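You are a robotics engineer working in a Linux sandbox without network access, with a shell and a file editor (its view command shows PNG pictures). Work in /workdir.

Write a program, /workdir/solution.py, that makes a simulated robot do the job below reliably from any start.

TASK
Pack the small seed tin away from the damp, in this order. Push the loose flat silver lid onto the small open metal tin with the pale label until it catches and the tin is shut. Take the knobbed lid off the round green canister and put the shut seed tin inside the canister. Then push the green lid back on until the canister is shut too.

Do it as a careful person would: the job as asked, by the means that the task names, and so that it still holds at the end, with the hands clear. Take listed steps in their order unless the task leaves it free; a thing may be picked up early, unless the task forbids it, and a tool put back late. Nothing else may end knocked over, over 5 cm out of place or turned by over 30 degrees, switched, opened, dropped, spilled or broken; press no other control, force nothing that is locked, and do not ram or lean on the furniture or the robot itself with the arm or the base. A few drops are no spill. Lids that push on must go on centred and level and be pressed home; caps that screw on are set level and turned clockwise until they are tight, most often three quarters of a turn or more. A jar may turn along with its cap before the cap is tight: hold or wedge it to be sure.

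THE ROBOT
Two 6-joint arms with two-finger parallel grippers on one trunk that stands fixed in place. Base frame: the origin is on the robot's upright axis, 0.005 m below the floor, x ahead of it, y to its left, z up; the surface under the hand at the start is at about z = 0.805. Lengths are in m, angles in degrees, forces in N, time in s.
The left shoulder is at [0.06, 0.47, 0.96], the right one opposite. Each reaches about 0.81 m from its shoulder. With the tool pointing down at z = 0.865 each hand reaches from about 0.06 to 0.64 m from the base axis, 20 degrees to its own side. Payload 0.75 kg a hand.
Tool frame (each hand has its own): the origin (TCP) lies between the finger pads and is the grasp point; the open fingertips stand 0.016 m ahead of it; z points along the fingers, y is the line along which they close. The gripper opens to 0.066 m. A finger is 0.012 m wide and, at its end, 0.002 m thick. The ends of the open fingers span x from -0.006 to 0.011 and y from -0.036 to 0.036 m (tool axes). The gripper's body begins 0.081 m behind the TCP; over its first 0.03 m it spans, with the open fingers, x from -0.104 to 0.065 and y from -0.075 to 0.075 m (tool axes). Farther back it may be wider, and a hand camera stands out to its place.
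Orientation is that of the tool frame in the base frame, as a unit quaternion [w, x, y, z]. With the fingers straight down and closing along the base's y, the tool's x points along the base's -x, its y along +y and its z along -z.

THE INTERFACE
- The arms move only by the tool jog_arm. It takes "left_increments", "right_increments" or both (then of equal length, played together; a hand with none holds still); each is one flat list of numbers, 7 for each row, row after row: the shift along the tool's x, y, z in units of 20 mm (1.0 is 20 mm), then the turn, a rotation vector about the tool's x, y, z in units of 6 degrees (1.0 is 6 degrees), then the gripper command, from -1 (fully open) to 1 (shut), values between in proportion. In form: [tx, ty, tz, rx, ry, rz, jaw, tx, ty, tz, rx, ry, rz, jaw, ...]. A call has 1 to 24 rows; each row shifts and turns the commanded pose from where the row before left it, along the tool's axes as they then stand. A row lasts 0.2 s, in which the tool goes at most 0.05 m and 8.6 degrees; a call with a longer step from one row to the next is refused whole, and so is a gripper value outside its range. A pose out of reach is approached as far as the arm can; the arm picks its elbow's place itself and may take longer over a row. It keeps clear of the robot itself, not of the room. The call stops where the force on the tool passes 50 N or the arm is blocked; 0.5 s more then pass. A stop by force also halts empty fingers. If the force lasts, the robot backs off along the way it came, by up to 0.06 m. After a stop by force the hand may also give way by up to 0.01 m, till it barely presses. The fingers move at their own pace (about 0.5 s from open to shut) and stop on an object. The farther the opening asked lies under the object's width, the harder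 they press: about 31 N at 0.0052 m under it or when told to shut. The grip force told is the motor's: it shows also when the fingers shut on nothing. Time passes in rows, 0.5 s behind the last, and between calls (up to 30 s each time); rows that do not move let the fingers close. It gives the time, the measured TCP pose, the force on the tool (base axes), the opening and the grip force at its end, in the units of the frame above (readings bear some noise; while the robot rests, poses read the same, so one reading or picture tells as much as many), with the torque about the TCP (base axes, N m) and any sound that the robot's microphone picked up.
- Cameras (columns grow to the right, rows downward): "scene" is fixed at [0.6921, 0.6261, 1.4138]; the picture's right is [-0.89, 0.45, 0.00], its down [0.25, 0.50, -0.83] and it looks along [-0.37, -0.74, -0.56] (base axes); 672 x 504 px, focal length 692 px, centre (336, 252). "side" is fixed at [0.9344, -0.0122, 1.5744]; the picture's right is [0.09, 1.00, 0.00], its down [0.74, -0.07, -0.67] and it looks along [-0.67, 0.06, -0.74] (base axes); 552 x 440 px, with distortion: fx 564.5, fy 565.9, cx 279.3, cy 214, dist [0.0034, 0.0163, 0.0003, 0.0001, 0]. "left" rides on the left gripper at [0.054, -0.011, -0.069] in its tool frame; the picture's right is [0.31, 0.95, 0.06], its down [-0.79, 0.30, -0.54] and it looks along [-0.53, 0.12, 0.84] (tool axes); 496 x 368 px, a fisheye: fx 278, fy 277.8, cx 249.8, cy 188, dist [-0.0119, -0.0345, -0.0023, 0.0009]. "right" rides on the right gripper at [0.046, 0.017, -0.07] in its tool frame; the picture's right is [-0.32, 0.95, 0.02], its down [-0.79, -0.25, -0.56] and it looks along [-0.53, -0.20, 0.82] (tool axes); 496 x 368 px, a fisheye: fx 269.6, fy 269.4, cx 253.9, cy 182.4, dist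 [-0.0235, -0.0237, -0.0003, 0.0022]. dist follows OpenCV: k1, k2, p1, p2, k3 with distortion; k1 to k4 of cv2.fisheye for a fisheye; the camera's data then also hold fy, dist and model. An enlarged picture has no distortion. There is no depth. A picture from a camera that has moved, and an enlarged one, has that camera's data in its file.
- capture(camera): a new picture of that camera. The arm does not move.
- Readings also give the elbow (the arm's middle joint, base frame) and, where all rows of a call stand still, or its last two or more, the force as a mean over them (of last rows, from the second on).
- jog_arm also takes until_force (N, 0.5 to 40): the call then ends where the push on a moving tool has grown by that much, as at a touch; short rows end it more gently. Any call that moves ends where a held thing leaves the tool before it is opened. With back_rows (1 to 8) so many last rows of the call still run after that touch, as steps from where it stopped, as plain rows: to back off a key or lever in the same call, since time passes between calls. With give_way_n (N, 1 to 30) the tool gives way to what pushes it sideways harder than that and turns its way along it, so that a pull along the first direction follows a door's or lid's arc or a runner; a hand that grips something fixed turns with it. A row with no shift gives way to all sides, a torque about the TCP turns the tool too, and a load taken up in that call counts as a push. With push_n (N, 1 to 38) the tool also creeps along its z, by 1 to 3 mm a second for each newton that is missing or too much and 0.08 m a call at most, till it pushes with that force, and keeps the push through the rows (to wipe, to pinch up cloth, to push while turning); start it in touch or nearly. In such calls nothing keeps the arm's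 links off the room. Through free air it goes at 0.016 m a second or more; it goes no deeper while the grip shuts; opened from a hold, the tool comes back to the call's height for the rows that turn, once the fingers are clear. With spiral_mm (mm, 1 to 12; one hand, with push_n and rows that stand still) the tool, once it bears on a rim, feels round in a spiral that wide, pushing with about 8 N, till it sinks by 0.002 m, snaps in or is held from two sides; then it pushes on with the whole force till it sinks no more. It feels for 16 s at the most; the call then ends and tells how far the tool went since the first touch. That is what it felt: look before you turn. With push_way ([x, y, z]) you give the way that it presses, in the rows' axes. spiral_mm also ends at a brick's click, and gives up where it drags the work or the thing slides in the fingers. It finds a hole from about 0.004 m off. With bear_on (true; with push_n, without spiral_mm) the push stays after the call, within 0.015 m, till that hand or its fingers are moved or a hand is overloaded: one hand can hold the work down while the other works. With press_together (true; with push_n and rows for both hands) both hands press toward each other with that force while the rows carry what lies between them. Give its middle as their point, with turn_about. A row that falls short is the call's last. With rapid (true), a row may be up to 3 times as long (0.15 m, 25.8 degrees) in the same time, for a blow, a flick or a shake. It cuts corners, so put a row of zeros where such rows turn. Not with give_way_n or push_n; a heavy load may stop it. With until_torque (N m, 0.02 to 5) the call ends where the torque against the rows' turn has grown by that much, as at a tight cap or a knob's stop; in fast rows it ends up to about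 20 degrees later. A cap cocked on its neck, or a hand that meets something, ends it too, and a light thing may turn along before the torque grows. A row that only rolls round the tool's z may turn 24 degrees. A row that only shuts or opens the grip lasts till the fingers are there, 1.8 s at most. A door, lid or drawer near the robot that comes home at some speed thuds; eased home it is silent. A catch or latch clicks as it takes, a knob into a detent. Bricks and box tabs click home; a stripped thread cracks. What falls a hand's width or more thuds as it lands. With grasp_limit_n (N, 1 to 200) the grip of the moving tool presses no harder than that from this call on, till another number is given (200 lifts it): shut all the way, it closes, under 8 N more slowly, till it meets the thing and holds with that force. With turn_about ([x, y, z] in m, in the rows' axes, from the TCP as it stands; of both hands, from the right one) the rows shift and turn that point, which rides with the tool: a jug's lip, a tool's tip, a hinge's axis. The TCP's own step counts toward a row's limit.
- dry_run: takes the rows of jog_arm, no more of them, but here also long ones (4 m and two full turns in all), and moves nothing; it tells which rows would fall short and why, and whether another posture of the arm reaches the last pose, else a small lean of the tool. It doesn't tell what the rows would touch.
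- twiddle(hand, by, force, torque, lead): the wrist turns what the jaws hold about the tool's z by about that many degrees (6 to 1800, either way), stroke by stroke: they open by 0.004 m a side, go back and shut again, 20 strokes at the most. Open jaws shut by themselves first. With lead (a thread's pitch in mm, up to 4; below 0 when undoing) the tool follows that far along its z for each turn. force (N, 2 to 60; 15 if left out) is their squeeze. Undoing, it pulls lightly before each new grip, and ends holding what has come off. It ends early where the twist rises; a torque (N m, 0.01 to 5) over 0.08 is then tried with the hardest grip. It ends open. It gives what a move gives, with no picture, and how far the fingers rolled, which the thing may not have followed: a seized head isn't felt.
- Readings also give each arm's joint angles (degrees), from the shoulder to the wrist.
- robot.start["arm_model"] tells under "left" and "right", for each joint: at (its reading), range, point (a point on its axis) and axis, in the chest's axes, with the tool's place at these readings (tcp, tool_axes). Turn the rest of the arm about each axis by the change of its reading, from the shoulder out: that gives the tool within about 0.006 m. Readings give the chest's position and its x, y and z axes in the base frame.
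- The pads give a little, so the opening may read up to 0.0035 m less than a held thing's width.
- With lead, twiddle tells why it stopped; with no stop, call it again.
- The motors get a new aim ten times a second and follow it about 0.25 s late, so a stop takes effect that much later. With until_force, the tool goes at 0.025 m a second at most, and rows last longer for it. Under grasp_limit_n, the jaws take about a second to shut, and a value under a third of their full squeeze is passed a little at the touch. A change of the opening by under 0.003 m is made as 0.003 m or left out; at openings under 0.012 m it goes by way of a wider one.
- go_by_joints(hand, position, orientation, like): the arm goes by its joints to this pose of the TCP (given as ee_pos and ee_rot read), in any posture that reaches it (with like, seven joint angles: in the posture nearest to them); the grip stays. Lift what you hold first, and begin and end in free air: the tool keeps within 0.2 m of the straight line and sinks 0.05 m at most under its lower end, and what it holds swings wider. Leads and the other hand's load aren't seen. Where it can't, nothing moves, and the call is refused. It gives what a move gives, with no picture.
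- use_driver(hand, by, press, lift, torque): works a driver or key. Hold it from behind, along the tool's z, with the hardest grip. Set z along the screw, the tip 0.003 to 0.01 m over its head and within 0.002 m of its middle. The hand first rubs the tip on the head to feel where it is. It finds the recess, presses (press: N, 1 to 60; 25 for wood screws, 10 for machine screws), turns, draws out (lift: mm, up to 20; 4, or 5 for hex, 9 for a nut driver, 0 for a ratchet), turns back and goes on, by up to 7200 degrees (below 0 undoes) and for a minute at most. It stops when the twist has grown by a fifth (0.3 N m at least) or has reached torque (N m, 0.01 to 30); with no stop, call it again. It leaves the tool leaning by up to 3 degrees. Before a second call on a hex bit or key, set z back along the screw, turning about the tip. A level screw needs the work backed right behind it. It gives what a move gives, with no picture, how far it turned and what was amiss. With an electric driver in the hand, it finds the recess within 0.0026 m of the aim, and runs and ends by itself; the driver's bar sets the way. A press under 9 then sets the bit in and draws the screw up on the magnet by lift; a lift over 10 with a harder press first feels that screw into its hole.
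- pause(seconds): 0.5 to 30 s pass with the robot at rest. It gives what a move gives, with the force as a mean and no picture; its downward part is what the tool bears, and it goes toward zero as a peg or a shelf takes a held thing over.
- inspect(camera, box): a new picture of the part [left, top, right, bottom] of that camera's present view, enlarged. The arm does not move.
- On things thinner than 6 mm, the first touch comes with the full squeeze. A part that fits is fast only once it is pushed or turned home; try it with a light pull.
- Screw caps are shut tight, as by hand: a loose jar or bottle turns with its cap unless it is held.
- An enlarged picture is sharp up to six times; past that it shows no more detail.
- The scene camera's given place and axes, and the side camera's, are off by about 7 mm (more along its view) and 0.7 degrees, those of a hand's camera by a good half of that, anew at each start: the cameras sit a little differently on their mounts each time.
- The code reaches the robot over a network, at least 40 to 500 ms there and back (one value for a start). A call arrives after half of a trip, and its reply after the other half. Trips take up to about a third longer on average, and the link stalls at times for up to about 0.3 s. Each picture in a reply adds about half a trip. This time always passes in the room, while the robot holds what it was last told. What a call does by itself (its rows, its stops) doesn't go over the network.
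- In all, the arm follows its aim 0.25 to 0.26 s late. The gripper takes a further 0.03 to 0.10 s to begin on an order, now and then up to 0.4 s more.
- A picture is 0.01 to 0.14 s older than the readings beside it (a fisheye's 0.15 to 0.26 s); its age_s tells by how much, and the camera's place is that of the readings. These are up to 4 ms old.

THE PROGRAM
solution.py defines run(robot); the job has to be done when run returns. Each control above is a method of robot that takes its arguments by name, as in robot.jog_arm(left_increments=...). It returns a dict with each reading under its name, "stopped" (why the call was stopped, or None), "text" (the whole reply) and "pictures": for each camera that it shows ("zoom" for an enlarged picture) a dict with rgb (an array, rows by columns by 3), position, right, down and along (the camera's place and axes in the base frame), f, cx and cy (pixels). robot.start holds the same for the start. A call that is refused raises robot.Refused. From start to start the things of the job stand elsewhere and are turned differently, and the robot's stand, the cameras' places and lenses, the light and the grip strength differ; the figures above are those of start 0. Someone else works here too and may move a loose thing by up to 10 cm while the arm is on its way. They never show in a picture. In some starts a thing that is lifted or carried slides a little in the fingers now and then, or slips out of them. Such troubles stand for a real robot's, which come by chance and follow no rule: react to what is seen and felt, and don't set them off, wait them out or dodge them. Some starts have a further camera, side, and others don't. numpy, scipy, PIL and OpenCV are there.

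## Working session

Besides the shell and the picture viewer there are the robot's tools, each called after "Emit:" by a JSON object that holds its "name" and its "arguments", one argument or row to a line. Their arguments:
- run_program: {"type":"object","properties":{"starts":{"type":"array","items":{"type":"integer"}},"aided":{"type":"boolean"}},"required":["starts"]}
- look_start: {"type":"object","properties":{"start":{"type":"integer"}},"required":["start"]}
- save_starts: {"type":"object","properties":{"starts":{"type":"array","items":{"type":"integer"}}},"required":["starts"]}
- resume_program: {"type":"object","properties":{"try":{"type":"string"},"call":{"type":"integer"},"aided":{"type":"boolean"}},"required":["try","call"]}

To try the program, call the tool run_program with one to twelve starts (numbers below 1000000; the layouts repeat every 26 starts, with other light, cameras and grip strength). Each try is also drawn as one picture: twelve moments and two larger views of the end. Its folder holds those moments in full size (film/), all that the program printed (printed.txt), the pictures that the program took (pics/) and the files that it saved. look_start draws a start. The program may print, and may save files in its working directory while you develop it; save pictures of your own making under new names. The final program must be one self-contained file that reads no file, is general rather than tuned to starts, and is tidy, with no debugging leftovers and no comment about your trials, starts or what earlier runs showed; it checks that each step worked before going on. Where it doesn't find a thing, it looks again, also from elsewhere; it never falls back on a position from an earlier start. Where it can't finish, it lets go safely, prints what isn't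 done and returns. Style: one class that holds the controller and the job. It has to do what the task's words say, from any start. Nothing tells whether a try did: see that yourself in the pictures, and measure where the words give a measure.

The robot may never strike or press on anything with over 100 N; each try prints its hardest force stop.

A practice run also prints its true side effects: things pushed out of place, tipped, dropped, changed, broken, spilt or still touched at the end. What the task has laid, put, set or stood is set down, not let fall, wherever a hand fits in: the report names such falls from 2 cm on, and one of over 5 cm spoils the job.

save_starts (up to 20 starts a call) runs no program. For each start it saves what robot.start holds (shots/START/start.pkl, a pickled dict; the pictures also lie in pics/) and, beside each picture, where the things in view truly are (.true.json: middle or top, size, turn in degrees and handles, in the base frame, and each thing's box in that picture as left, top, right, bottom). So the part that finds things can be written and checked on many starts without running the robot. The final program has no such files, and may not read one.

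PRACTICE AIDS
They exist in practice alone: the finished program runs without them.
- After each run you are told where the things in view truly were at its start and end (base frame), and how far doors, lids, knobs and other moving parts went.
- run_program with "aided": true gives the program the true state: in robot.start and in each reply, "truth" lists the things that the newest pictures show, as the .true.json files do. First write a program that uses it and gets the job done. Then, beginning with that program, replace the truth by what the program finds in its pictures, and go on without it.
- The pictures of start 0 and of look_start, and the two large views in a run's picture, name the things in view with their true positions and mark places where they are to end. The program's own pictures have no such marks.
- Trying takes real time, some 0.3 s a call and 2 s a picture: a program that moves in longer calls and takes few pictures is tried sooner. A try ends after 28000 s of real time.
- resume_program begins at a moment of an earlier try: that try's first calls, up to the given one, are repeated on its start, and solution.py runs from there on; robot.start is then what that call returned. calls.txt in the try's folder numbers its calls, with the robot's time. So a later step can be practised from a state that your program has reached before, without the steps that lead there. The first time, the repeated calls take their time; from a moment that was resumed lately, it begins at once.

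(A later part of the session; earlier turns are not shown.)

Emit:
{"name": "resume_program", "arguments": {
  "try": "011_start17",
  "call": 191,
  "aided": true
}}

```text
start 17: the program ran to its end; ended at 269 s after 39 calls; force stops 0; side effects: powder tin/cap is still touched; picture: runs/012_start17/film.png
truly, at the start (base frame, m): marigold seed tin middle [0.406, -0.001, 0.828], turned -64.0 degrees; storage tin middle [0.401, 0.141, 0.844], turned 81.0 degrees; lid middle [0.401, 0.141, 0.897], turned 81.0 degrees; tin lid middle [0.428, -0.234, 0.806], turned -150.0 degrees; grow bag rim middle [0.501, 0.567, 0.992]
truly, at the end (base frame, m): marigold seed tin middle [0.404, 0.149, 0.832], turned -50.0 degrees; storage tin middle [0.396, 0.147, 0.844], turned 83.0 degrees; lid middle [0.397, 0.147, 0.898], turned 84.0 degrees; tin lid middle [0.404, 0.149, 0.858], turned -116.0 degrees; potting scoop middle [0.566, -0.462, 0.82], turned 3.0 degrees; dry leaf middle [0.74, 0.343, 0.801], turned -15.0 degrees; grow bag rim middle [0.501, 0.567, 0.992]; open grow bag middle [0.501, 0.568, 0.876], turned -95.0 degrees
0. 82.] [0.396, 0.147, 0.904] [0.881, 0.927] tilts 1 0 base [0.396 0.147 0.799]
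settled [1.3] [0.5 1.2 1.3] [-0.   0.3  0.3]
down       rel [ 0. -1. 77.] [0.396, 0.146, 0.899] [0.876, 0.922] tilts 1 0 base [0.396 0.147 0.799]
press 10 t=249 l p=[0.3974 0.1378 0.9309] p-c=[ 5.1 -4.2 16. ] rot=[-1.6 -1.9 -0.1] F=[13.1, -12.5, 19.3] w=0.0178 g=33.1  ['heard: snap']
       rel [ 0.  0. 75.] [0.396, 0.147, 0.897] [0.874, 0.92] tilts 1 0 base [0.396 0.147 0.799]
relax t=251 l p=[0.3973 0.1379 0.9311] p-c=[-0.5  0.6 -1.1] rot=[0.1 0.1 0. ] F=[-3.1, 3.4, 1.6] w=0.0178 g=33.0  
       rel [ 0.  0. 75.] [0.396, 0.147, 0.897] [0.874, 0.92] tilts 1 0 base [0.396 0.147 0.799]
!! None pop
settled [1.5] [-0.8  1.3 -1.2] [-0.3  0.2  0.2]
pulled       rel [-1. -1. 82.] [0.395, 0.147, 0.904] [0.881, 0.927] tilts 1 0 base [0.396 0.148 0.799]
settled [2.] [0.4 2.  1.5] [-0.2  0.2 -0.2]
down       rel [ 0.  0. 77.] [0.396, 0.147, 0.899] [0.876, 0.921] tilts 1 0 base [0.396 0.147 0.799]
press 20 t=256 l p=[0.3973 0.1384 0.9307] p-c=[ 9.7 -7.1 27.5] rot=[-3.  -3.5 -0.1] F=[11.5, -9.7, 23.0] w=0.0178 g=33.1  ['heard: snap']
       rel [-1.  0. 76.] [0.395, 0.147, 0.897] [0.875, 0.92] tilts 1 0 base [0.396 0.147 0.799]
relax t=258 l p=[0.3972 0.1382 0.9329] p-c=[-0.5  0.1  0.5] rot=[0.1 0.2 0.1] F=[-13.1, 12.6, -4.0] w=0.0178 g=33.1  ['heard: pop']
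       rel [ 0.  0. 78.] [0.396, 0.147, 0.899] [0.877, 0.922] tilts 1 0 base [0.396 0.147 0.799]
settled [2.3] [ 0.3  2.3 -1.5] [-0.6 -0.1 -0. ]
pulled       rel [ 0.  1. 82.] [0.396, 0.148, 0.903] [0.881, 0.926] tilts 1 0 base [0.396 0.147 0.799]
settled [1.8] [0.6 1.7 1.6] [-0.1  0.3  0.1]
down       rel [ 1.  0. 77.] [0.397, 0.147, 0.899] [0.876, 0.921] tilts 1 0 base [0.396 0.147 0.799]
press 30 t=264 l p=[0.3977 0.1389 0.9306] p-c=[14.9 -9.4 39.2] rot=[-4.  -4.7 -0.2] F=[15.6, -14.4, 33.6] w=0.0178 g=32.8  ['heard: snap']
       rel [ 0.  0. 76.] [0.396, 0.148, 0.897] [0.875, 0.919] tilts 0 0 base [0.396 0.148 0.799]
relax t=265 l p=[0.3975 0.1387 0.9312] p-c=[-0.4  0.9 -1.3] rot=[-0.1  0.4  0.1] F=[-8.3, 7.3, -2.7] w=0.0178 g=32.4  
       rel [ 0.  0. 76.] [0.396, 0.148, 0.897] [0.875, 0.919] tilts 0 0 base [0.396 0.148 0.799]
!! None pop
settled [1.9] [ 0.9  1.7 -0.9] [-0.4  0.   0.1]
pulled       rel [ 1. -1. 83.] [0.397, 0.147, 0.904] [0.882, 0.927] tilts 1 0 base [0.396 0.148 0.799]
settled [2.2] [0.8 2.  0.8] [-0.1  0.3  0.1]
down       rel [ 1.  0. 76.] [0.397, 0.147, 0.898] [0.875, 0.92] tilts 1 0 base [0.396 0.147 0.799]
```

```bash
cd /workdir; ls; ls dev runs; cat dev/vis1.py
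```

```text
dev
pics
runs
shots
solution.py
start0
dev:
dbg.py
e1.py
e2.py
e3.py
e4.py
e5.py
e6.py
e7.py
f1.py
f2.py
kin.py
lib0.py
lib1.py
lib2.py
lib3.py
m_left.png
m_right.png
m_scene.png
m_side.png
mm.py
mont.py
res.py
t1.py
t2.py
t3.py
tab.py
v.png
vis0.py
vis1.py

runs:
003_start0
004_start0
005_start4
005_start8
006_start4
007_start25
008_start19
009_start19
010_start4
011_start17
012_start17
from types import SimpleNamespace as Record
import cv2
import numpy as np
from scipy.spatial.transform import Rotation

UP = np.array([0.0, 0.0, 1.0])

def unit(v):
    return v / np.linalg.norm(v, axis=-1, keepdims=True)

def turn(rotvec):
    return Rotation.from_rotvec(rotvec).as_matrix()

def turn_between(a, b):
    axis = np.cross(a, b)
    return turn(axis * np.arctan2(np.linalg.norm(axis), a @ b) / (np.linalg.norm(axis) + 1e-12))

def make_view(picture):
    u, _, vt = np.linalg.svd(np.array([picture["right"], picture["down"], picture["along"]], float).T)
    rgb = np.asarray(picture["rgb"])
    return Record(rgb=rgb, image=cv2.GaussianBlur(rgb.astype(np.float32), (0, 0), 0.9),
                  clear=np.ones(rgb.shape[:2], np.uint8),
                  eye=np.array(picture["position"], float), axes=u @ vt,
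                  focal=np.array([picture["f"], picture.get("fy", picture["f"])], float),
                  centre=np.array([picture["cx"], picture["cy"]], float) - 0.5,
                  dist=np.array(picture.get("dist", []), float), fisheye=picture.get("model") == "fisheye")

def project(view, points):
    q = (points - view.eye) @ view.axes
    k = view.dist
    if view.fisheye:
        r = np.hypot(q[..., 0], q[..., 1]) + 1e-12
        a = np.arctan2(r, q[..., 2])
        xy = q[..., :2] * (a * np.polyval([k[3], k[2], k[1], k[0], 1], a * a) / r)[..., None]
    else:
        xy = q[..., :2] / np.maximum(q[..., 2:], 1e-3)
        if len(k):
            xy = xy * np.polyval([k[4], k[1], k[0], 1], (xy * xy).sum(-1, keepdims=True))
    return xy * view.focal + view.centre

def sample(image, pixels):
    flat = np.clip(pixels, -9, 9999).astype(np.float32).reshape(-1, pixels.shape[-2], 2)
    parts = [cv2.remap(image, flat[i:i + 30000], None, cv2.INTER_LINEAR) for i in range(0, len(flat), 30000)]
    return np.concatenate(parts).reshape(pixels.shape[:-1] + image.shape[2:])

def ring(radius, height, side="all", cue="any", bevel=0.0, weight=1.0):
    return Record(kind="ring", radius=radius, height=height, side=side, cue=cue, bevel=bevel, weight=weight)

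def wall(radius, low, high, cue="any", weight=1.0):
    return Record(kind="wall", radius=radius, low=low, high=high, cue=cue, weight=weight)

def outline(shape, eye, spacing):
    """Points, tangents, visibility and edge numbers of a round thing's edges as seen from eye (thing's frame)."""
    far, high = np.hypot(eye[..., :1], eye[..., 1:2]) + 1e-9, eye[..., 2:]
    bearing = np.arctan2(eye[..., 1:2], eye[..., :1])
    points, tangents, seen, index = [], [], [], []
    for number, edge in enumerate(shape.edges):
        if edge.kind == "ring":
            count = max(12, int(2 * np.pi * (edge.radius + edge.bevel) / spacing))
            around = np.linspace(0, 2 * np.pi, count, endpoint=False)
            out, above = far * np.cos(around) - edge.radius, high - edge.height
            slope = np.arctan2(above, out) - np.arccos(np.minimum(edge.bevel / np.hypot(out, above), 1))
            radius, height = edge.radius + edge.bevel * np.cos(slope), edge.height + edge.bevel * np.sin(slope)
            angle = bearing + around
            tangent = np.stack([-np.sin(angle), np.cos(angle), 0 * angle], -1)
            visible = {"all": out < np.inf, "near": out > edge.bevel, "far": out <= edge.bevel}[edge.side]
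        else:
            count = max(2, int((edge.high - edge.low) / spacing))
            sign = np.repeat([1.0, -1.0], count)
            angle = bearing + sign * np.arccos(np.minimum(edge.radius / far, 1))
            radius, height = edge.radius, np.tile(np.linspace(edge.low, edge.high, count), 2) + 0 * angle
            tangent = np.stack([0 * angle, 0 * angle, sign + 0 * angle], -1)
            visible = far + 0 * angle > 1.1 * edge.radius
        point = np.stack([radius * np.cos(angle), radius * np.sin(angle), height], -1)
        for cover_radius, cover_height in shape.covers:
            share = (cover_height - height) / (high - height)
            cut = point[..., :2] + share[..., None] * (eye[..., None, :2] - point[..., :2])
            visible = visible & ((cover_height - height < 0.003) | (np.linalg.norm(cut, axis=-1) > cover_radius))
        points.append(point), tangents.append(tangent), seen.append(visible)
        index += [number] * angle.shape[-1]
    return np.concatenate(points, -2), np.concatenate(tangents, -2), np.concatenate(seen, -1), np.array(index)

def trace(view, points, tangents):
    pixels = project(view, points)
    along = project(view, points + 1e-4 * tangents) - pixels + 1e-12
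    return pixels, unit(np.stack([-along[..., 1], along[..., 0]], -1))

CUES = {"any": (0, 0, 0), "dark": (1 / 3, 1 / 3, 1 / 3), "green": (0.6, -1, 0.4), "wood": (-1, 0.5, 0.5)}

def strength(step, cues):
    size = np.sqrt((step * step).mean(-1))
    return np.where(cues.any(-1), np.minimum(size, 3*np.maximum((step * cues).sum(-1), 0)), size)

def find_edges(view, pixels, normals, cues, reach):
    steps = np.arange(-reach - 2, reach + 2.01, 0.5)
    line = pixels[:, None] + normals[:, None] * steps[:, None]
    side = 1.5 * normals[:, None, ::-1] * [1, -1]
    profile = (sample(view.image, line) + sample(view.image, line + side) + sample(view.image, line - side)) / 3
    power = strength(profile[:, 2:] - profile[:, :-2], cues[:, None])
    before, here, after, steps = power[:, :-2], power[:, 1:-1], power[:, 2:], steps[2:-2]
    peaks = (here >= before) & (here > after) & (here > 1.5) & (sample(view.clear, line[:, 2:-2]) > 0)
    best = (peaks * np.sqrt(here) * np.exp(-1.5 * (steps / reach) ** 2)).argmax(1)
    at = np.arange(len(pixels)), best
    offset = steps[best] + 0.25 * (before[at] - after[at]) / np.minimum(before[at] - 2 * here[at] + after[at], -1e-6)
    return offset * peaks[at], here[at] * peaks[at]

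def score(view, shape, places, up, slack, spacing=0.006):
    frame = turn_between(UP, up)
    points, tangents, seen, index = outline(shape, (view.eye - places) @ frame, spacing)
    pixels, normals = trace(view, points @ frame.T + places[:, None], tangents @ frame.T)
    cues = np.array([CUES[e.cue] for e in shape.edges], np.float32)[index]
    weight = np.array([e.weight for e in shape.edges])[index] * seen
    gap = max(1.2, slack * view.focal[0] / np.linalg.norm(places.mean(0) - view.eye))
    image = cv2.GaussianBlur(view.image, (0, 0), gap / 2)
    across = strength(sample(image, pixels + gap * normals) - sample(image, pixels - gap * normals), cues)
    side = gap * normals[..., ::-1] * [1, -1]
    along = strength(sample(image, pixels + side) - sample(image, pixels - side), 0 * cues)
    good = np.maximum(across - 2 * along, 0) / (across + 10)
    clear = sample(view.clear, pixels) * weight
    return (good * clear).sum(-1) / np.maximum(clear.sum(-1), 0.7 * weight.sum(-1))

def grid(half, step):
    ranges = [np.arange(-round(h / step), round(h / step) + 1) * step for h in half]
    return np.stack(np.meshgrid(*ranges, indexing="ij"), -1).reshape(-1, 3)

def search(view, shape, guess, up, half):
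    places = guess + grid(half, 0.003)
    best = places[score(view, shape, places, up, 0.002).argmax()]
    places = best + grid([0.003, 0.003, 0.004], 0.001)
    scores = score(view, shape, places, up, 0.0008, 0.004)
    return places[scores.argmax()], scores.max()

def fit(views, shape, place, up, tilt_doubt=3.0, slack=0.002):
    prior_up = up
    for reach in slack * np.array([1, 1, 0.7, 0.7, 0.5, 0.5, 0.35, 0.35, 0.25, 0.25]):
        frame = turn_between(UP, up)
        rows, offsets, weights, spreads, wanted, idx = [], [], [], [], [], []
        for view in views:
            points, tangents, seen, index = outline(shape, (view.eye - place) @ frame, 0.0015)
            points, tangents = points @ frame.T, tangents @ frame.T
            seen &= sample(view.clear, project(view, points + place)) > 0
            points, tangents, index = points[seen], tangents[seen], index[seen]
            pixels, normals = trace(view, points + place, tangents)
            span = max(2.0, reach * view.focal[0] / np.linalg.norm(points.mean(0) + place - view.eye))
            offset, power = find_edges(view, pixels, normals, np.array([CUES[e.cue] for e in shape.edges])[index], span)
            moves = [*np.eye(3), np.cross(frame[:, 0], points), np.cross(frame[:, 1], points)]
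            rows.append(np.stack([((project(view, points + place + 1e-5 * m) - pixels) * normals).sum(1) / 1e-5 for m in moves], 1))
            wanted.append(np.array([e.weight for e in shape.edges])[index]); idx.append(index)
            offsets.append(offset), weights.append(wanted[-1] * power / (power + 4)), spreads.append(np.full(len(offset), span / 2.5))
        rows, offsets, weights, spreads, wanted, idx = map(np.concatenate, (rows, offsets, weights, spreads, wanted, idx))
        stiffness = 1 / np.array([0.02] * 3 + [np.radians(tilt_doubt)] * 2) ** 2
        pull = np.r_[0, 0, 0, (np.cross(up, prior_up) @ frame)[:2]]
        change = np.zeros(5)
        for _ in range(4):
            trust = weights / (1 + ((offsets - rows @ change) / spreads) ** 2) ** 2
            normal = rows.T @ (rows * trust[:, None]) + np.diag(stiffness)
            change = np.linalg.solve(normal, rows.T @ (trust * offsets) + stiffness * pull)
        place, up = place + change[:3], turn(frame[:, :2] @ change[3:]) @ up
    res = offsets - rows @ change
    matched = (np.abs(res) < spreads) & (weights > 0)
    return Record(place=place, up=up, support=(wanted * matched).sum() / wanted.sum(), doubt=np.sqrt(np.diag(np.linalg.inv(normal))), res=res, idx=idx, ok=weights>0, matched=matched)

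FINGER_EDGES = 0.001 * np.array([[[6.6, 33.24, 15.8], [-0.1, 33.24, 15.8]],
                                 [[-2.25, 33.42, 13.95], [-7.09, 34.75, 0.4]],
                                 [[-7.64, 34.9, -1.14], [-12.59, 36.25, -15.0]],
                                 [[11.38, 42.29, 0.0], [8.48, 36.47, 13.9]],
                                 [[14.42, 48.76, -15.0], [11.38, 42.29, 0.0]]])
FINGER_HULL = 0.001 * np.array([[8.1, 33.24, 15.8], [-1.6, 33.24, 15.8], [-12.6, 36.3, -15], [-25, 39.6, -50], [0, 50, -55],
                                [22, 66, -50], [14.4, 48.8, -15], [11.4, 42.3, 0], [8.1, 35.7, 15.8]])

def fit_mount(view):
    """view in the tool frame; returns the shift of the camera that makes the open fingers match."""
    share = np.linspace(0, 1, 10)[:, None, None]
    points = (FINGER_EDGES[:, 0] * (1 - share) + FINGER_EDGES[:, 1] * share).reshape(-1, 3)
    tangents = np.tile(unit(FINGER_EDGES[:, 1] - FINGER_EDGES[:, 0]), (10, 1))
    points, tangents = np.vstack([points, points * [1, -1, 1]]), np.vstack([tangents, tangents * [-1, 1, -1]])
    shifts = (grid([0.011, 0.011, 0.009], 0.001) * [1, 1, 2]) @ view.axes.T
    pixels, normals = trace(view, points - shifts[:, None], tangents)
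    grey = np.minimum(view.image.mean(2), 140)
    contrast = sum(sample(grey, pixels + gap * normals) - sample(grey, pixels - gap * normals) for gap in (3, 8))
    shift = shifts[contrast.mean(1).argmax()]
    for reach in (8, 5, 3, 3):
        pixels, normals = trace(view, points - shift, tangents)
        offset, power = find_edges(view, pixels, normals, np.tile(CUES["dark"], (len(points), 1)), reach)
        rows = np.stack([((project(view, points - shift - 1e-5 * m) - pixels) * normals).sum(1) / 1e-5 for m in np.eye(3)], 1)
        trust = (power > 8) / (1 + (2 * offset / reach) ** 2)
        shift = shift + np.linalg.lstsq(rows * trust[:, None], offset * trust, rcond=None)[0]
    return shift, np.mean((power > 8) & (np.abs(offset) < 1))

def mask_fingers(view, opening):
    corners = FINGER_HULL - [0, (0.066 - opening) / 2, 0]
    border = np.concatenate([np.linspace(a, b, 5) for a, b in zip(corners, np.roll(corners, -1, 0))])
    for side in (1, -1):
        cv2.fillPoly(view.clear, [np.round(project(view, border * [1, side, 1])).astype(np.int32)], 0)
    view.clear = cv2.erode(view.clear, np.ones((9, 9), np.uint8), borderValue=0)

TIN = Record(edges=[ring(0.026, 0.058, cue="dark"), wall(0.027, 0.004, 0.054, weight=0.6), ring(0.027, 0.0005, "near", weight=0.6)], covers=[])
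TIN_LID = Record(edges=[ring(0.0275, 0.012, "far", bevel=0.001), ring(0.028, 0.0127, "near", weight=0.5), ring(0.0288, 0.0, "near", weight=0.7)], covers=[])
CAN = Record(edges=[ring(0.0445, 0.09, "far", "green", bevel=0.006), ring(0.0505, 0.076, "near", weight=0.3), wall(0.048, 0.005, 0.07, "green"), wall(0.0505,0.078,0.09,"green"),
                    ring(0.046, 0.002, "near", "green", bevel=0.002), ring(0.005, 0.115, cue="wood", bevel=0.005)], covers=[(0.0505, 0.076), (0.01, 0.113)])
```

```bash
cd /workdir/dev; cat lib0.py kin.py lib1.py lib2.py lib3.py
```

```text
import pickle, numpy as np, cv2
from scipy.spatial.transform import Rotation as Rot
np.set_printoptions(precision=4, suppress=True, linewidth=200)
SH={'left':np.array([0.06,0.47,0.96]),'right':np.array([0.06,-0.47,0.96])}
def q2R(q): return Rot.from_quat([q[1],q[2],q[3],q[0]]).as_matrix()
def aim(hand,p,lean=0,roll=0):
    d=np.array(p[:2])-SH[hand][:2]; a=np.arctan2(d[1],d[0])
    return (Rot.from_euler('z',a)*Rot.from_euler('y',np.pi-np.radians(lean))*Rot.from_euler('z',np.radians(roll))).as_matrix()
class X:
    def __init__(s,robot):
        s.r=robot; s.last=robot.start; s.log=[]; s.T={}; s.note(robot.start,'start')
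        s.cmd={h:s.pose(h) for h in SH}; s.jaw={h:(-1 if robot.start[h+'_finger_force']<3 else 1) for h in SH}
    def note(s,rep,tag):
        if 'left_ee_pos' in rep: s.last=rep
        t=rep.get('truth')
        if t:
            for th in (t['things'] if isinstance(t,dict) else t): s.T[th['name']]=th
        s.log.append((tag,rep)); return rep
    def pose(s,h): return np.array(s.last[h+'_ee_pos']),q2R(s.last[h+'_ee_rot'])
    def rows(s,h,p,R,step=0.03,ang=7,jaw=None,n=None):
        p0,R0=s.cmd[h]; rv=Rot.from_matrix(R0.T@R).as_rotvec()
        if jaw is not None: s.jaw[h]=jaw
        n=n or max(1,int(np.ceil(max(np.linalg.norm(p-p0)/step,np.degrees(np.linalg.norm(rv))/ang))))
        out=[]
        for i in range(n):
            Ri=R0@Rot.from_rotvec(rv*i/n).as_matrix()
            out.append(list(Ri.T@(p-p0)/n/0.02)+list(np.degrees(rv)/n/6)+[s.jaw[h]])
        return out
    def show(s,h,tag=''):
        r=s.last; p,R=s.pose(h); pc,Rc=s.cmd[h]
        extra=[l for l in r['text'].split('\n') if not l.startswith(('left_','right_','chest','time_s','truth'))]
        print(f"{tag} t={r['time_s']:.1f} {h} p={p} p-cmd={np.round((p-pc)*1000,1)} rot={np.round(np.degrees(Rot.from_matrix(R@Rc.T).as_rotvec()),1)} F={r[h+'_contact_force']} T={r[h+'_ft_torque']} w={r[h+'_grip_width']} g={r[h+'_finger_force']} stop={r['stopped']}",str(extra)[:400])
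    def move(s,h,p,R=None,tag='',hold=0,step=0.03,jaw=None,n=None,**kw):
        p=np.array(p,float); R=s.cmd[h][1] if R is None else R
        rows=s.rows(h,p,R,step=step,jaw=jaw,n=n); rows+=[[0]*6+[s.jaw[h]]]*hold
        for i in range(0,len(rows),24):
            rep=s.note(s.r.jog_arm(**{h+'_increments':[float(v) for r in rows[i:i+24] for v in r]},**kw),'jog '+tag)
            if rep['stopped']: break
        s.cmd[h]=(p,R); s.show(h,tag); return rep
    def cap(s,c,tag=''): return s.note(s.r.capture(camera=c),'cap '+c+' '+tag)['pictures'][c]
    def ins(s,c,box,tag=''): return s.note(s.r.inspect(camera=c,box=[int(b) for b in box]),'ins '+c+' '+tag)['pictures']['zoom']
    def zoom(s,c,P,half,tag=''):
        cam=s.r.start['pictures'].get(c) or s.cap(c)
        d=np.array(P)-cam['position']; z=d@cam['along']; u=cam['cx']+cam['f']*(d@cam['right'])/z; v=cam['cy']+cam['f']*(d@cam['down'])/z
        r=cam['f']*half/z; H,W=cam['rgb'].shape[:2]
        return s.ins(c,[max(0,u-r),max(0,v-r),min(W,u+r),min(H,v+r)],tag)
    def tr(s,*names):
        for n in names or ['marigold seed tin','tin lid','storage tin','lid']:
            t=s.T.get(n)
            if t: print('     T',n,t['centre'],'yaw',t['yaw'],'tilt',t['tilt'],t['foot_top_z'])
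    def save(s): pickle.dump(s.log,open('log.pkl','wb'))
def run(robot):
    x=X(robot)
    try: exp(x)
    finally: x.save()
class Kin:
    def __init__(s,start,h):
        m=start['arm_model'][h]; k=[0,1,3,4,5,6]; s.k=k
        c=np.array([0,0,start['chest position'][2]])
        s.q0=np.radians(m['at'])[k]; s.pt=np.array(m['point'])[k]+c; s.ax=unit(np.array(m['axis'])[k]); s.tcp=np.array(m['tcp'])+c
        s.R=Rotation.from_matrix(np.array(m['tool_axes']).T).as_matrix()
    def fk(s,q):
        R=np.eye(3); t=np.zeros(3); A=[];P=[]
        for a,p,d in zip(s.ax,s.pt,q-s.q0):
            A.append(R@a); P.append(R@p+t); r=turn(a*d); t=t+R@(p-r@p); R=R@r
        p=R@s.tcp+t; A=np.array(A)
        return p,R@s.R,np.vstack([np.cross(A,p-np.array(P)).T,A.T])
    def ik(s,p,R,q):
        for _ in range(15):
            p1,R1,J=s.fk(q); e=np.r_[p-p1,Rotation.from_matrix(R@R1.T).as_rotvec()]
            if np.abs(e).max()<1e-6: break
            q=q+np.clip(np.linalg.solve(J.T@J+1e-6*np.eye(6),J.T@e),-.3,.3)
        return q
BAND=np.radians([0.13,0.55,0.42,0.3,0.25,0.15])
class Y(X):
    def __init__(s,robot):
        st=robot.start
        if 'arm_model' not in st: print('no arm model',st.keys())
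        s.K={h:Kin(st,h) for h in SH}
        X.__init__(s,robot); s.mount={}; s.mid={h:np.zeros(6) for h in SH}; s.quiet=False
    def show(s,h,tag=''):
        if s.quiet: return
        r=s.last; p,R=s.pose(h); pc,Rc=s.cmd[h]
        extra=[l for l in r['text'].split('\n') if not l.startswith(('left_','right_','chest','time_s','truth')) and 'joints allow' not in l]
        print(f"{tag} t={r['time_s']:.0f} {h[0]} p={p} p-c={np.round((p-pc)*1000,1)} rot={np.round(np.degrees(Rot.from_matrix(R@Rc.T).as_rotvec()),1)} F={r[h+'_contact_force']} w={r[h+'_grip_width']} g={r[h+'_finger_force']}",r['stopped'] or '',str(extra)[:300] if extra else '')
    def q(s,h):
        K=s.K[h]; return K.ik(*s.pose(h),np.radians(s.last[h+'_joint angles'])[K.k])
    def move(s,h,p,R=None,*a,**k):
        q0=s.q(h); rep=X.move(s,h,p,R,*a,**k); q=s.q(h); lag=s.K[h].ik(*s.cmd[h],q)-q
        s.mid[h]=np.where(np.abs(q-q0)>np.radians([.04,.06,.12,.15,.15,.15]),lag-np.sign(q-q0)*BAND,np.clip(s.mid[h],lag-BAND,lag+BAND)); s.lag=lag; s.dq=q-q0
        s.log[-1][1]['cmd']=(h,s.cmd[h])
        return rep
    def settle(s,h,p,R,tol=0.0006,n=6,verbose=False):
        K=s.K[h]; s.quiet=True
        for i in range(n+1):
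            pm,Rm=s.pose(h); er=np.degrees(Rot.from_matrix(R@Rm.T).as_rotvec())
            if (np.linalg.norm(pm-p)<tol and np.linalg.norm(er)<0.8) or i==n: break
            q=s.q(h); qt=K.ik(p,R,q); e=qt-q
            qc=qt+s.mid[h]+np.sign(e)*BAND*(np.abs(e)>np.radians([.03,.03,.05,.1,.1,.2]))
            pc,Rc,_=K.fk(qc); s.move(h,pc,Rc,hold=1)
            if verbose: print('   e',np.round(np.degrees(e),2),'dq',np.round(np.degrees(s.dq),2),'lag',np.round(np.degrees(s.lag),2),np.round((s.pose(h)[0]-p)*1000,1))
        s.quiet=False; print('settled',i,np.round((pm-p)*1000,1),np.round(er,1))
    def go(s,h,p,R=None,tag='',**k):
        R=s.goal[1] if R is None else R; s.goal=(np.array(p),R); s.quiet=True; s.move(h,p,R,tag); s.settle(h,np.array(p),R,**k)
    def calib(s,h):
        v=make_view(s.cap(h)); p,R=s.pose(h); v.eye=R.T@(v.eye-p); v.axes=R.T@v.axes; sh,q=fit_mount(v); s.mount[h]=(v.eye,v.axes,sh,v); print('mount',sh*1000,q)
    def hview(s,h,P=None,half=0.045,tag=''):
        eye,axes,sh,v0=s.mount[h]; p,R=s.pose(h)
        if P is None: pic=s.cap(h,tag)
        else:
            u=project(v0,R.T@(P-p)-sh); r=half*v0.focal[0]/np.linalg.norm(R.T@(P-p)-eye)
            pic=s.ins(h,[max(0,u[0]-r),max(0,u[1]-r),min(496,u[0]+r),min(368,u[1]+r)],tag)
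        v=make_view(pic); R=v.axes@axes.T; p=v.eye-R@eye
        v.eye=eye+sh; v.axes=axes; mask_fingers(v,s.last[h+'_grip_width']); v.eye=R@v.eye+p; v.axes=R@axes; v.tool=(p,R)
        s.log[-1][1]['view']=dict(eye=v.eye,axes=v.axes,clear=v.clear,tool=v.tool); return v
    def see(s,h,shape,guess,up=UP,mid=0.03,half=0.05,rng=(0.02,0.02,0.012),tag='',tilt=3.0):
        v=s.hview(h,guess+mid*up,half,tag); b,sc=search(v,shape,guess,up,rng); f=fit([v],shape,b,up,tilt); f.tool=v.tool
        print('see',tag,round(sc,2),f.place,np.round(np.degrees(f.up[:2]),1),round(f.support,2),'at mid',f.place+mid*f.up); s.log[-1][1]['fit']=(f.place,f.up); return f
    def foot(s,n): t=s.T[n]; return np.array(t['centre'][:2]+[t['foot_top_z'][0]])
def run(robot):
    x=Y(robot)
    try: exp(x)
    finally: x.save()
LO=np.radians([9,-1.3,-0.15,9,-0.15,9]); HI=np.radians([-9,0.1,0.3,-9,-0.05,-9]); KP=np.array([43,265,227,10.4,37,10.4])
LID2=Record(edges=[ring(0.0282, 0.012, "far", bevel=0.001), ring(0.0287, 0.0127, "near", weight=0.5), ring(0.0295, 0.0, "near", weight=0.7)], covers=[])
CAN2=Record(edges=CAN.edges[:-1]+[ring(0.0055, 0.115, cue="wood", bevel=0.0055)],covers=CAN.covers)
GLID=Record(edges=[CAN.edges[0],ring(0.0505,0.076,'near','green'),CAN2.edges[-1]],covers=CAN.covers)
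OPEN=Record(edges=[ring(0.047, 0.09, cue="dark"),wall(0.048, 0.005, 0.085, "green"),CAN.edges[4]],covers=[])
class Z(Y):
    def move(s,h,p,R=None,*a,**k):
        rep=X.move(s,h,p,R,*a,**k); rep['cmd']=(h,s.cmd[h])
        if s.quiet and (rep['stopped'] or 'heard' in rep): print('!!',rep['stopped'],rep.get('heard'))
        return rep
    def nudge(s,h,p,R,wz=0.002,tag=''):
        K=s.K[h]; q=s.q(h); pm,Rm=s.pose(h); J=K.fk(q)[2]; lag=K.ik(*s.cmd[h],q)-q
        W=1/np.array([.0004,.0004,wz,.015,.015,.03]); e=np.r_[p-pm,Rot.from_matrix(R@Rm.T).as_rotvec()]
        damp=np.full(6,1/0.05)
        solve=lambda: np.linalg.solve((J.T*W**2)@J+np.diag(damp**2),J.T@(W**2*e))
        dq=solve()
        if -np.radians(0.5)<dq[1]<0: damp[1]=1e4; dq=solve()
        thr=np.radians(0.06)
        lag=np.where(dq>thr,np.maximum(lag,HI),np.where(dq<-thr,np.minimum(lag,LO),lag))
        pc,Rc,_=K.fk(q+lag+0.85*dq); return s.move(h,pc,Rc,tag,hold=1)
    def settle(s,h,p,R,tol=0.0006,tz=0.002,n=7,verbose=False):
        s.quiet=True; tr=[]
        for i in range(n+1):
            pm,Rm=s.pose(h); er=np.degrees(Rot.from_matrix(R@Rm.T).as_rotvec()); tr.append(round(1000*np.linalg.norm((pm-p)[:2]),1))
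            if (np.linalg.norm((pm-p)[:2])<tol and abs(pm-p)[2]<tz and np.linalg.norm(er[:2])<1.2) or i==n: break
            s.nudge(h,p,R,tz)
        s.quiet=False; print('settled',np.array(tr),np.round((pm-p)*1000,1),np.round(er,1))
    def lower(s,h,p,R,step=0.003,below=0.0,verbose=True):
        stall=0; s.quiet=True; tr=[]
        for i in range(25):
            z=s.pose(h)[0][2]
            if z<p[2]-below+0.0008: break
            s.nudge(h,np.r_[p[:2],max(z-step,p[2]-below-0.0005)],R,0.0007); d=(s.pose(h)[0]-p)*1000
            tr.append(f"({d[0]:.1f},{d[1]:.1f},{d[2]:.1f}|{s.last[h+'_contact_force'][2]:.0f})")
            stall=stall+1 if z-s.pose(h)[0][2]<0.0007 else 0
            if stall>=2 or 'heard' in s.last: break
        s.quiet=False; print('lower',' '.join(tr))
    def press(s,h,forces,at=np.zeros(3),cb=None):
        K=s.K[h]; q=s.q(h); p,R,J=K.fk(q); c0=s.cmd[h]
        for F in forces:
            f=np.array([0,0,-F]); tau=J.T@np.r_[f,np.cross(R@at,f)]
            pc,Rc,_=K.fk(q+np.radians([0,0.3,0.5,-0.2,-0.1,0])+tau/KP); rep=s.move(h,pc,Rc,f'press {F}',hold=1)
            if cb: cb()
            if 'heard' in rep: break
        pc,Rc,_=K.fk(q); s.move(h,pc,Rc,'relax'); return 'heard' in rep
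def run(robot):
    x=Z(robot)
    try: exp(x)
    finally: x.save()
def lean_for(h,P,top):
    d=np.linalg.norm(P[:2]-SH[h][:2])
    for a in range(0,60):
        if np.hypot(d-0.2*np.sin(np.radians(a)),P[2]+top+0.2*np.cos(np.radians(a))-0.96)<0.585: break
    return a
def find(x,h,name,shape,height,top,lean=None,E=np.eye(3),**k):
    for i in range(4):
        x.cap('scene'); T=x.foot(name); a=lean_for(h,T,top) if lean is None else lean; R=aim(h,T,a)@E
        x.go(h,T+[0,0,max(0.12,height+0.06)],R,n=0); x.go(h,T+[0,0,height+0.04],R,tol=0.003,tz=0.005); f=x.see(h,shape,T,aim(h,T,a)@E@aim(h,T,a).T@UP,mid=height,**k)
        if f.support>0.45: return f,T,a
    raise RuntimeError('lost')
class W(Z):
    def __init__(s,robot):
        Z.__init__(s,robot); s.lagp={h:np.radians([0.12,0.4,0.5,-0.3,0.05,0.15]) for h in SH}; s.lagn={h:np.radians([-0.12,-1.9,-0.2,-0.45,-0.3,-0.05]) for h in SH}
    def glide(s,h,p,R,step=0.025,tag=''):
        K=s.K[h]; p0,R0=s.pose(h); q=s.q(h); qs=q; lag=K.ik(*s.cmd[h],q)-q; lag=np.clip(lag,s.lagn[h],s.lagp[h]); rv=Rot.from_matrix(R0.T@R).as_rotvec()
        n=max(2,int(np.ceil(1.5*max(np.linalg.norm(p-p0)/step,np.degrees(np.linalg.norm(rv))/5)))); rows=[]
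        for i in range(1,n+1):
            t=i/n; t=t*t*(3-2*t); qn=K.ik(p0+(p-p0)*t,R0@turn(rv*t),q); dq=qn-q; q=qn
            lag=np.clip(lag+12*dq,s.lagn[h],s.lagp[h]); pc,Rc,_=K.fk(q+lag); rows+=s.rows(h,pc,Rc,step=0.048,ang=8.4); s.cmd[h]=(pc,Rc)
        rows.append([0]*6+[s.jaw[h]])
        for i in range(0,len(rows),24):
            rep=s.note(s.r.jog_arm(**{h+'_increments':[float(v) for r in rows[i:i+24] for v in r]}),'jog '+tag)
            if rep['stopped'] or 'heard' in rep: print('!!',rep['stopped'],rep.get('heard'))
        rep['cmd']=(h,s.cmd[h]); qm=s.q(h); seen=K.ik(*s.cmd[h],qm)-qm
        s.lagp[h]=np.where((qm-qs>0.015)&(lag>=s.lagp[h]),0.7*s.lagp[h]+0.3*seen,s.lagp[h]); s.lagn[h]=np.minimum(np.where((qm-qs<-0.015)&(lag<=s.lagn[h]),0.7*s.lagn[h]+0.3*seen,s.lagn[h]),s.lagp[h]-0.002)
    def go(s,h,p,R=None,tag='',**k):
        s.quiet=True; s.glide(h,np.array(p),R); s.settle(h,np.array(p),R,**k)
    def grip(s,h,j,tag=''): s.quiet=False; s.move(h,*s.cmd[h],jaw=j,hold=3,tag=tag)
def run(robot):
    x=W(robot)
    try: exp(x)
    finally: x.save()
SHUT=Record(edges=[ring(0.0282, 0.059, "far", bevel=0.001), ring(0.0287, 0.0597, "near", weight=0.5), ring(0.0295, 0.047, "near", weight=0.7),wall(0.027, 0.004, 0.044, weight=0.6), ring(0.027, 0.0005, "near", weight=0.6)], covers=[(0.0295,0.047)])
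```

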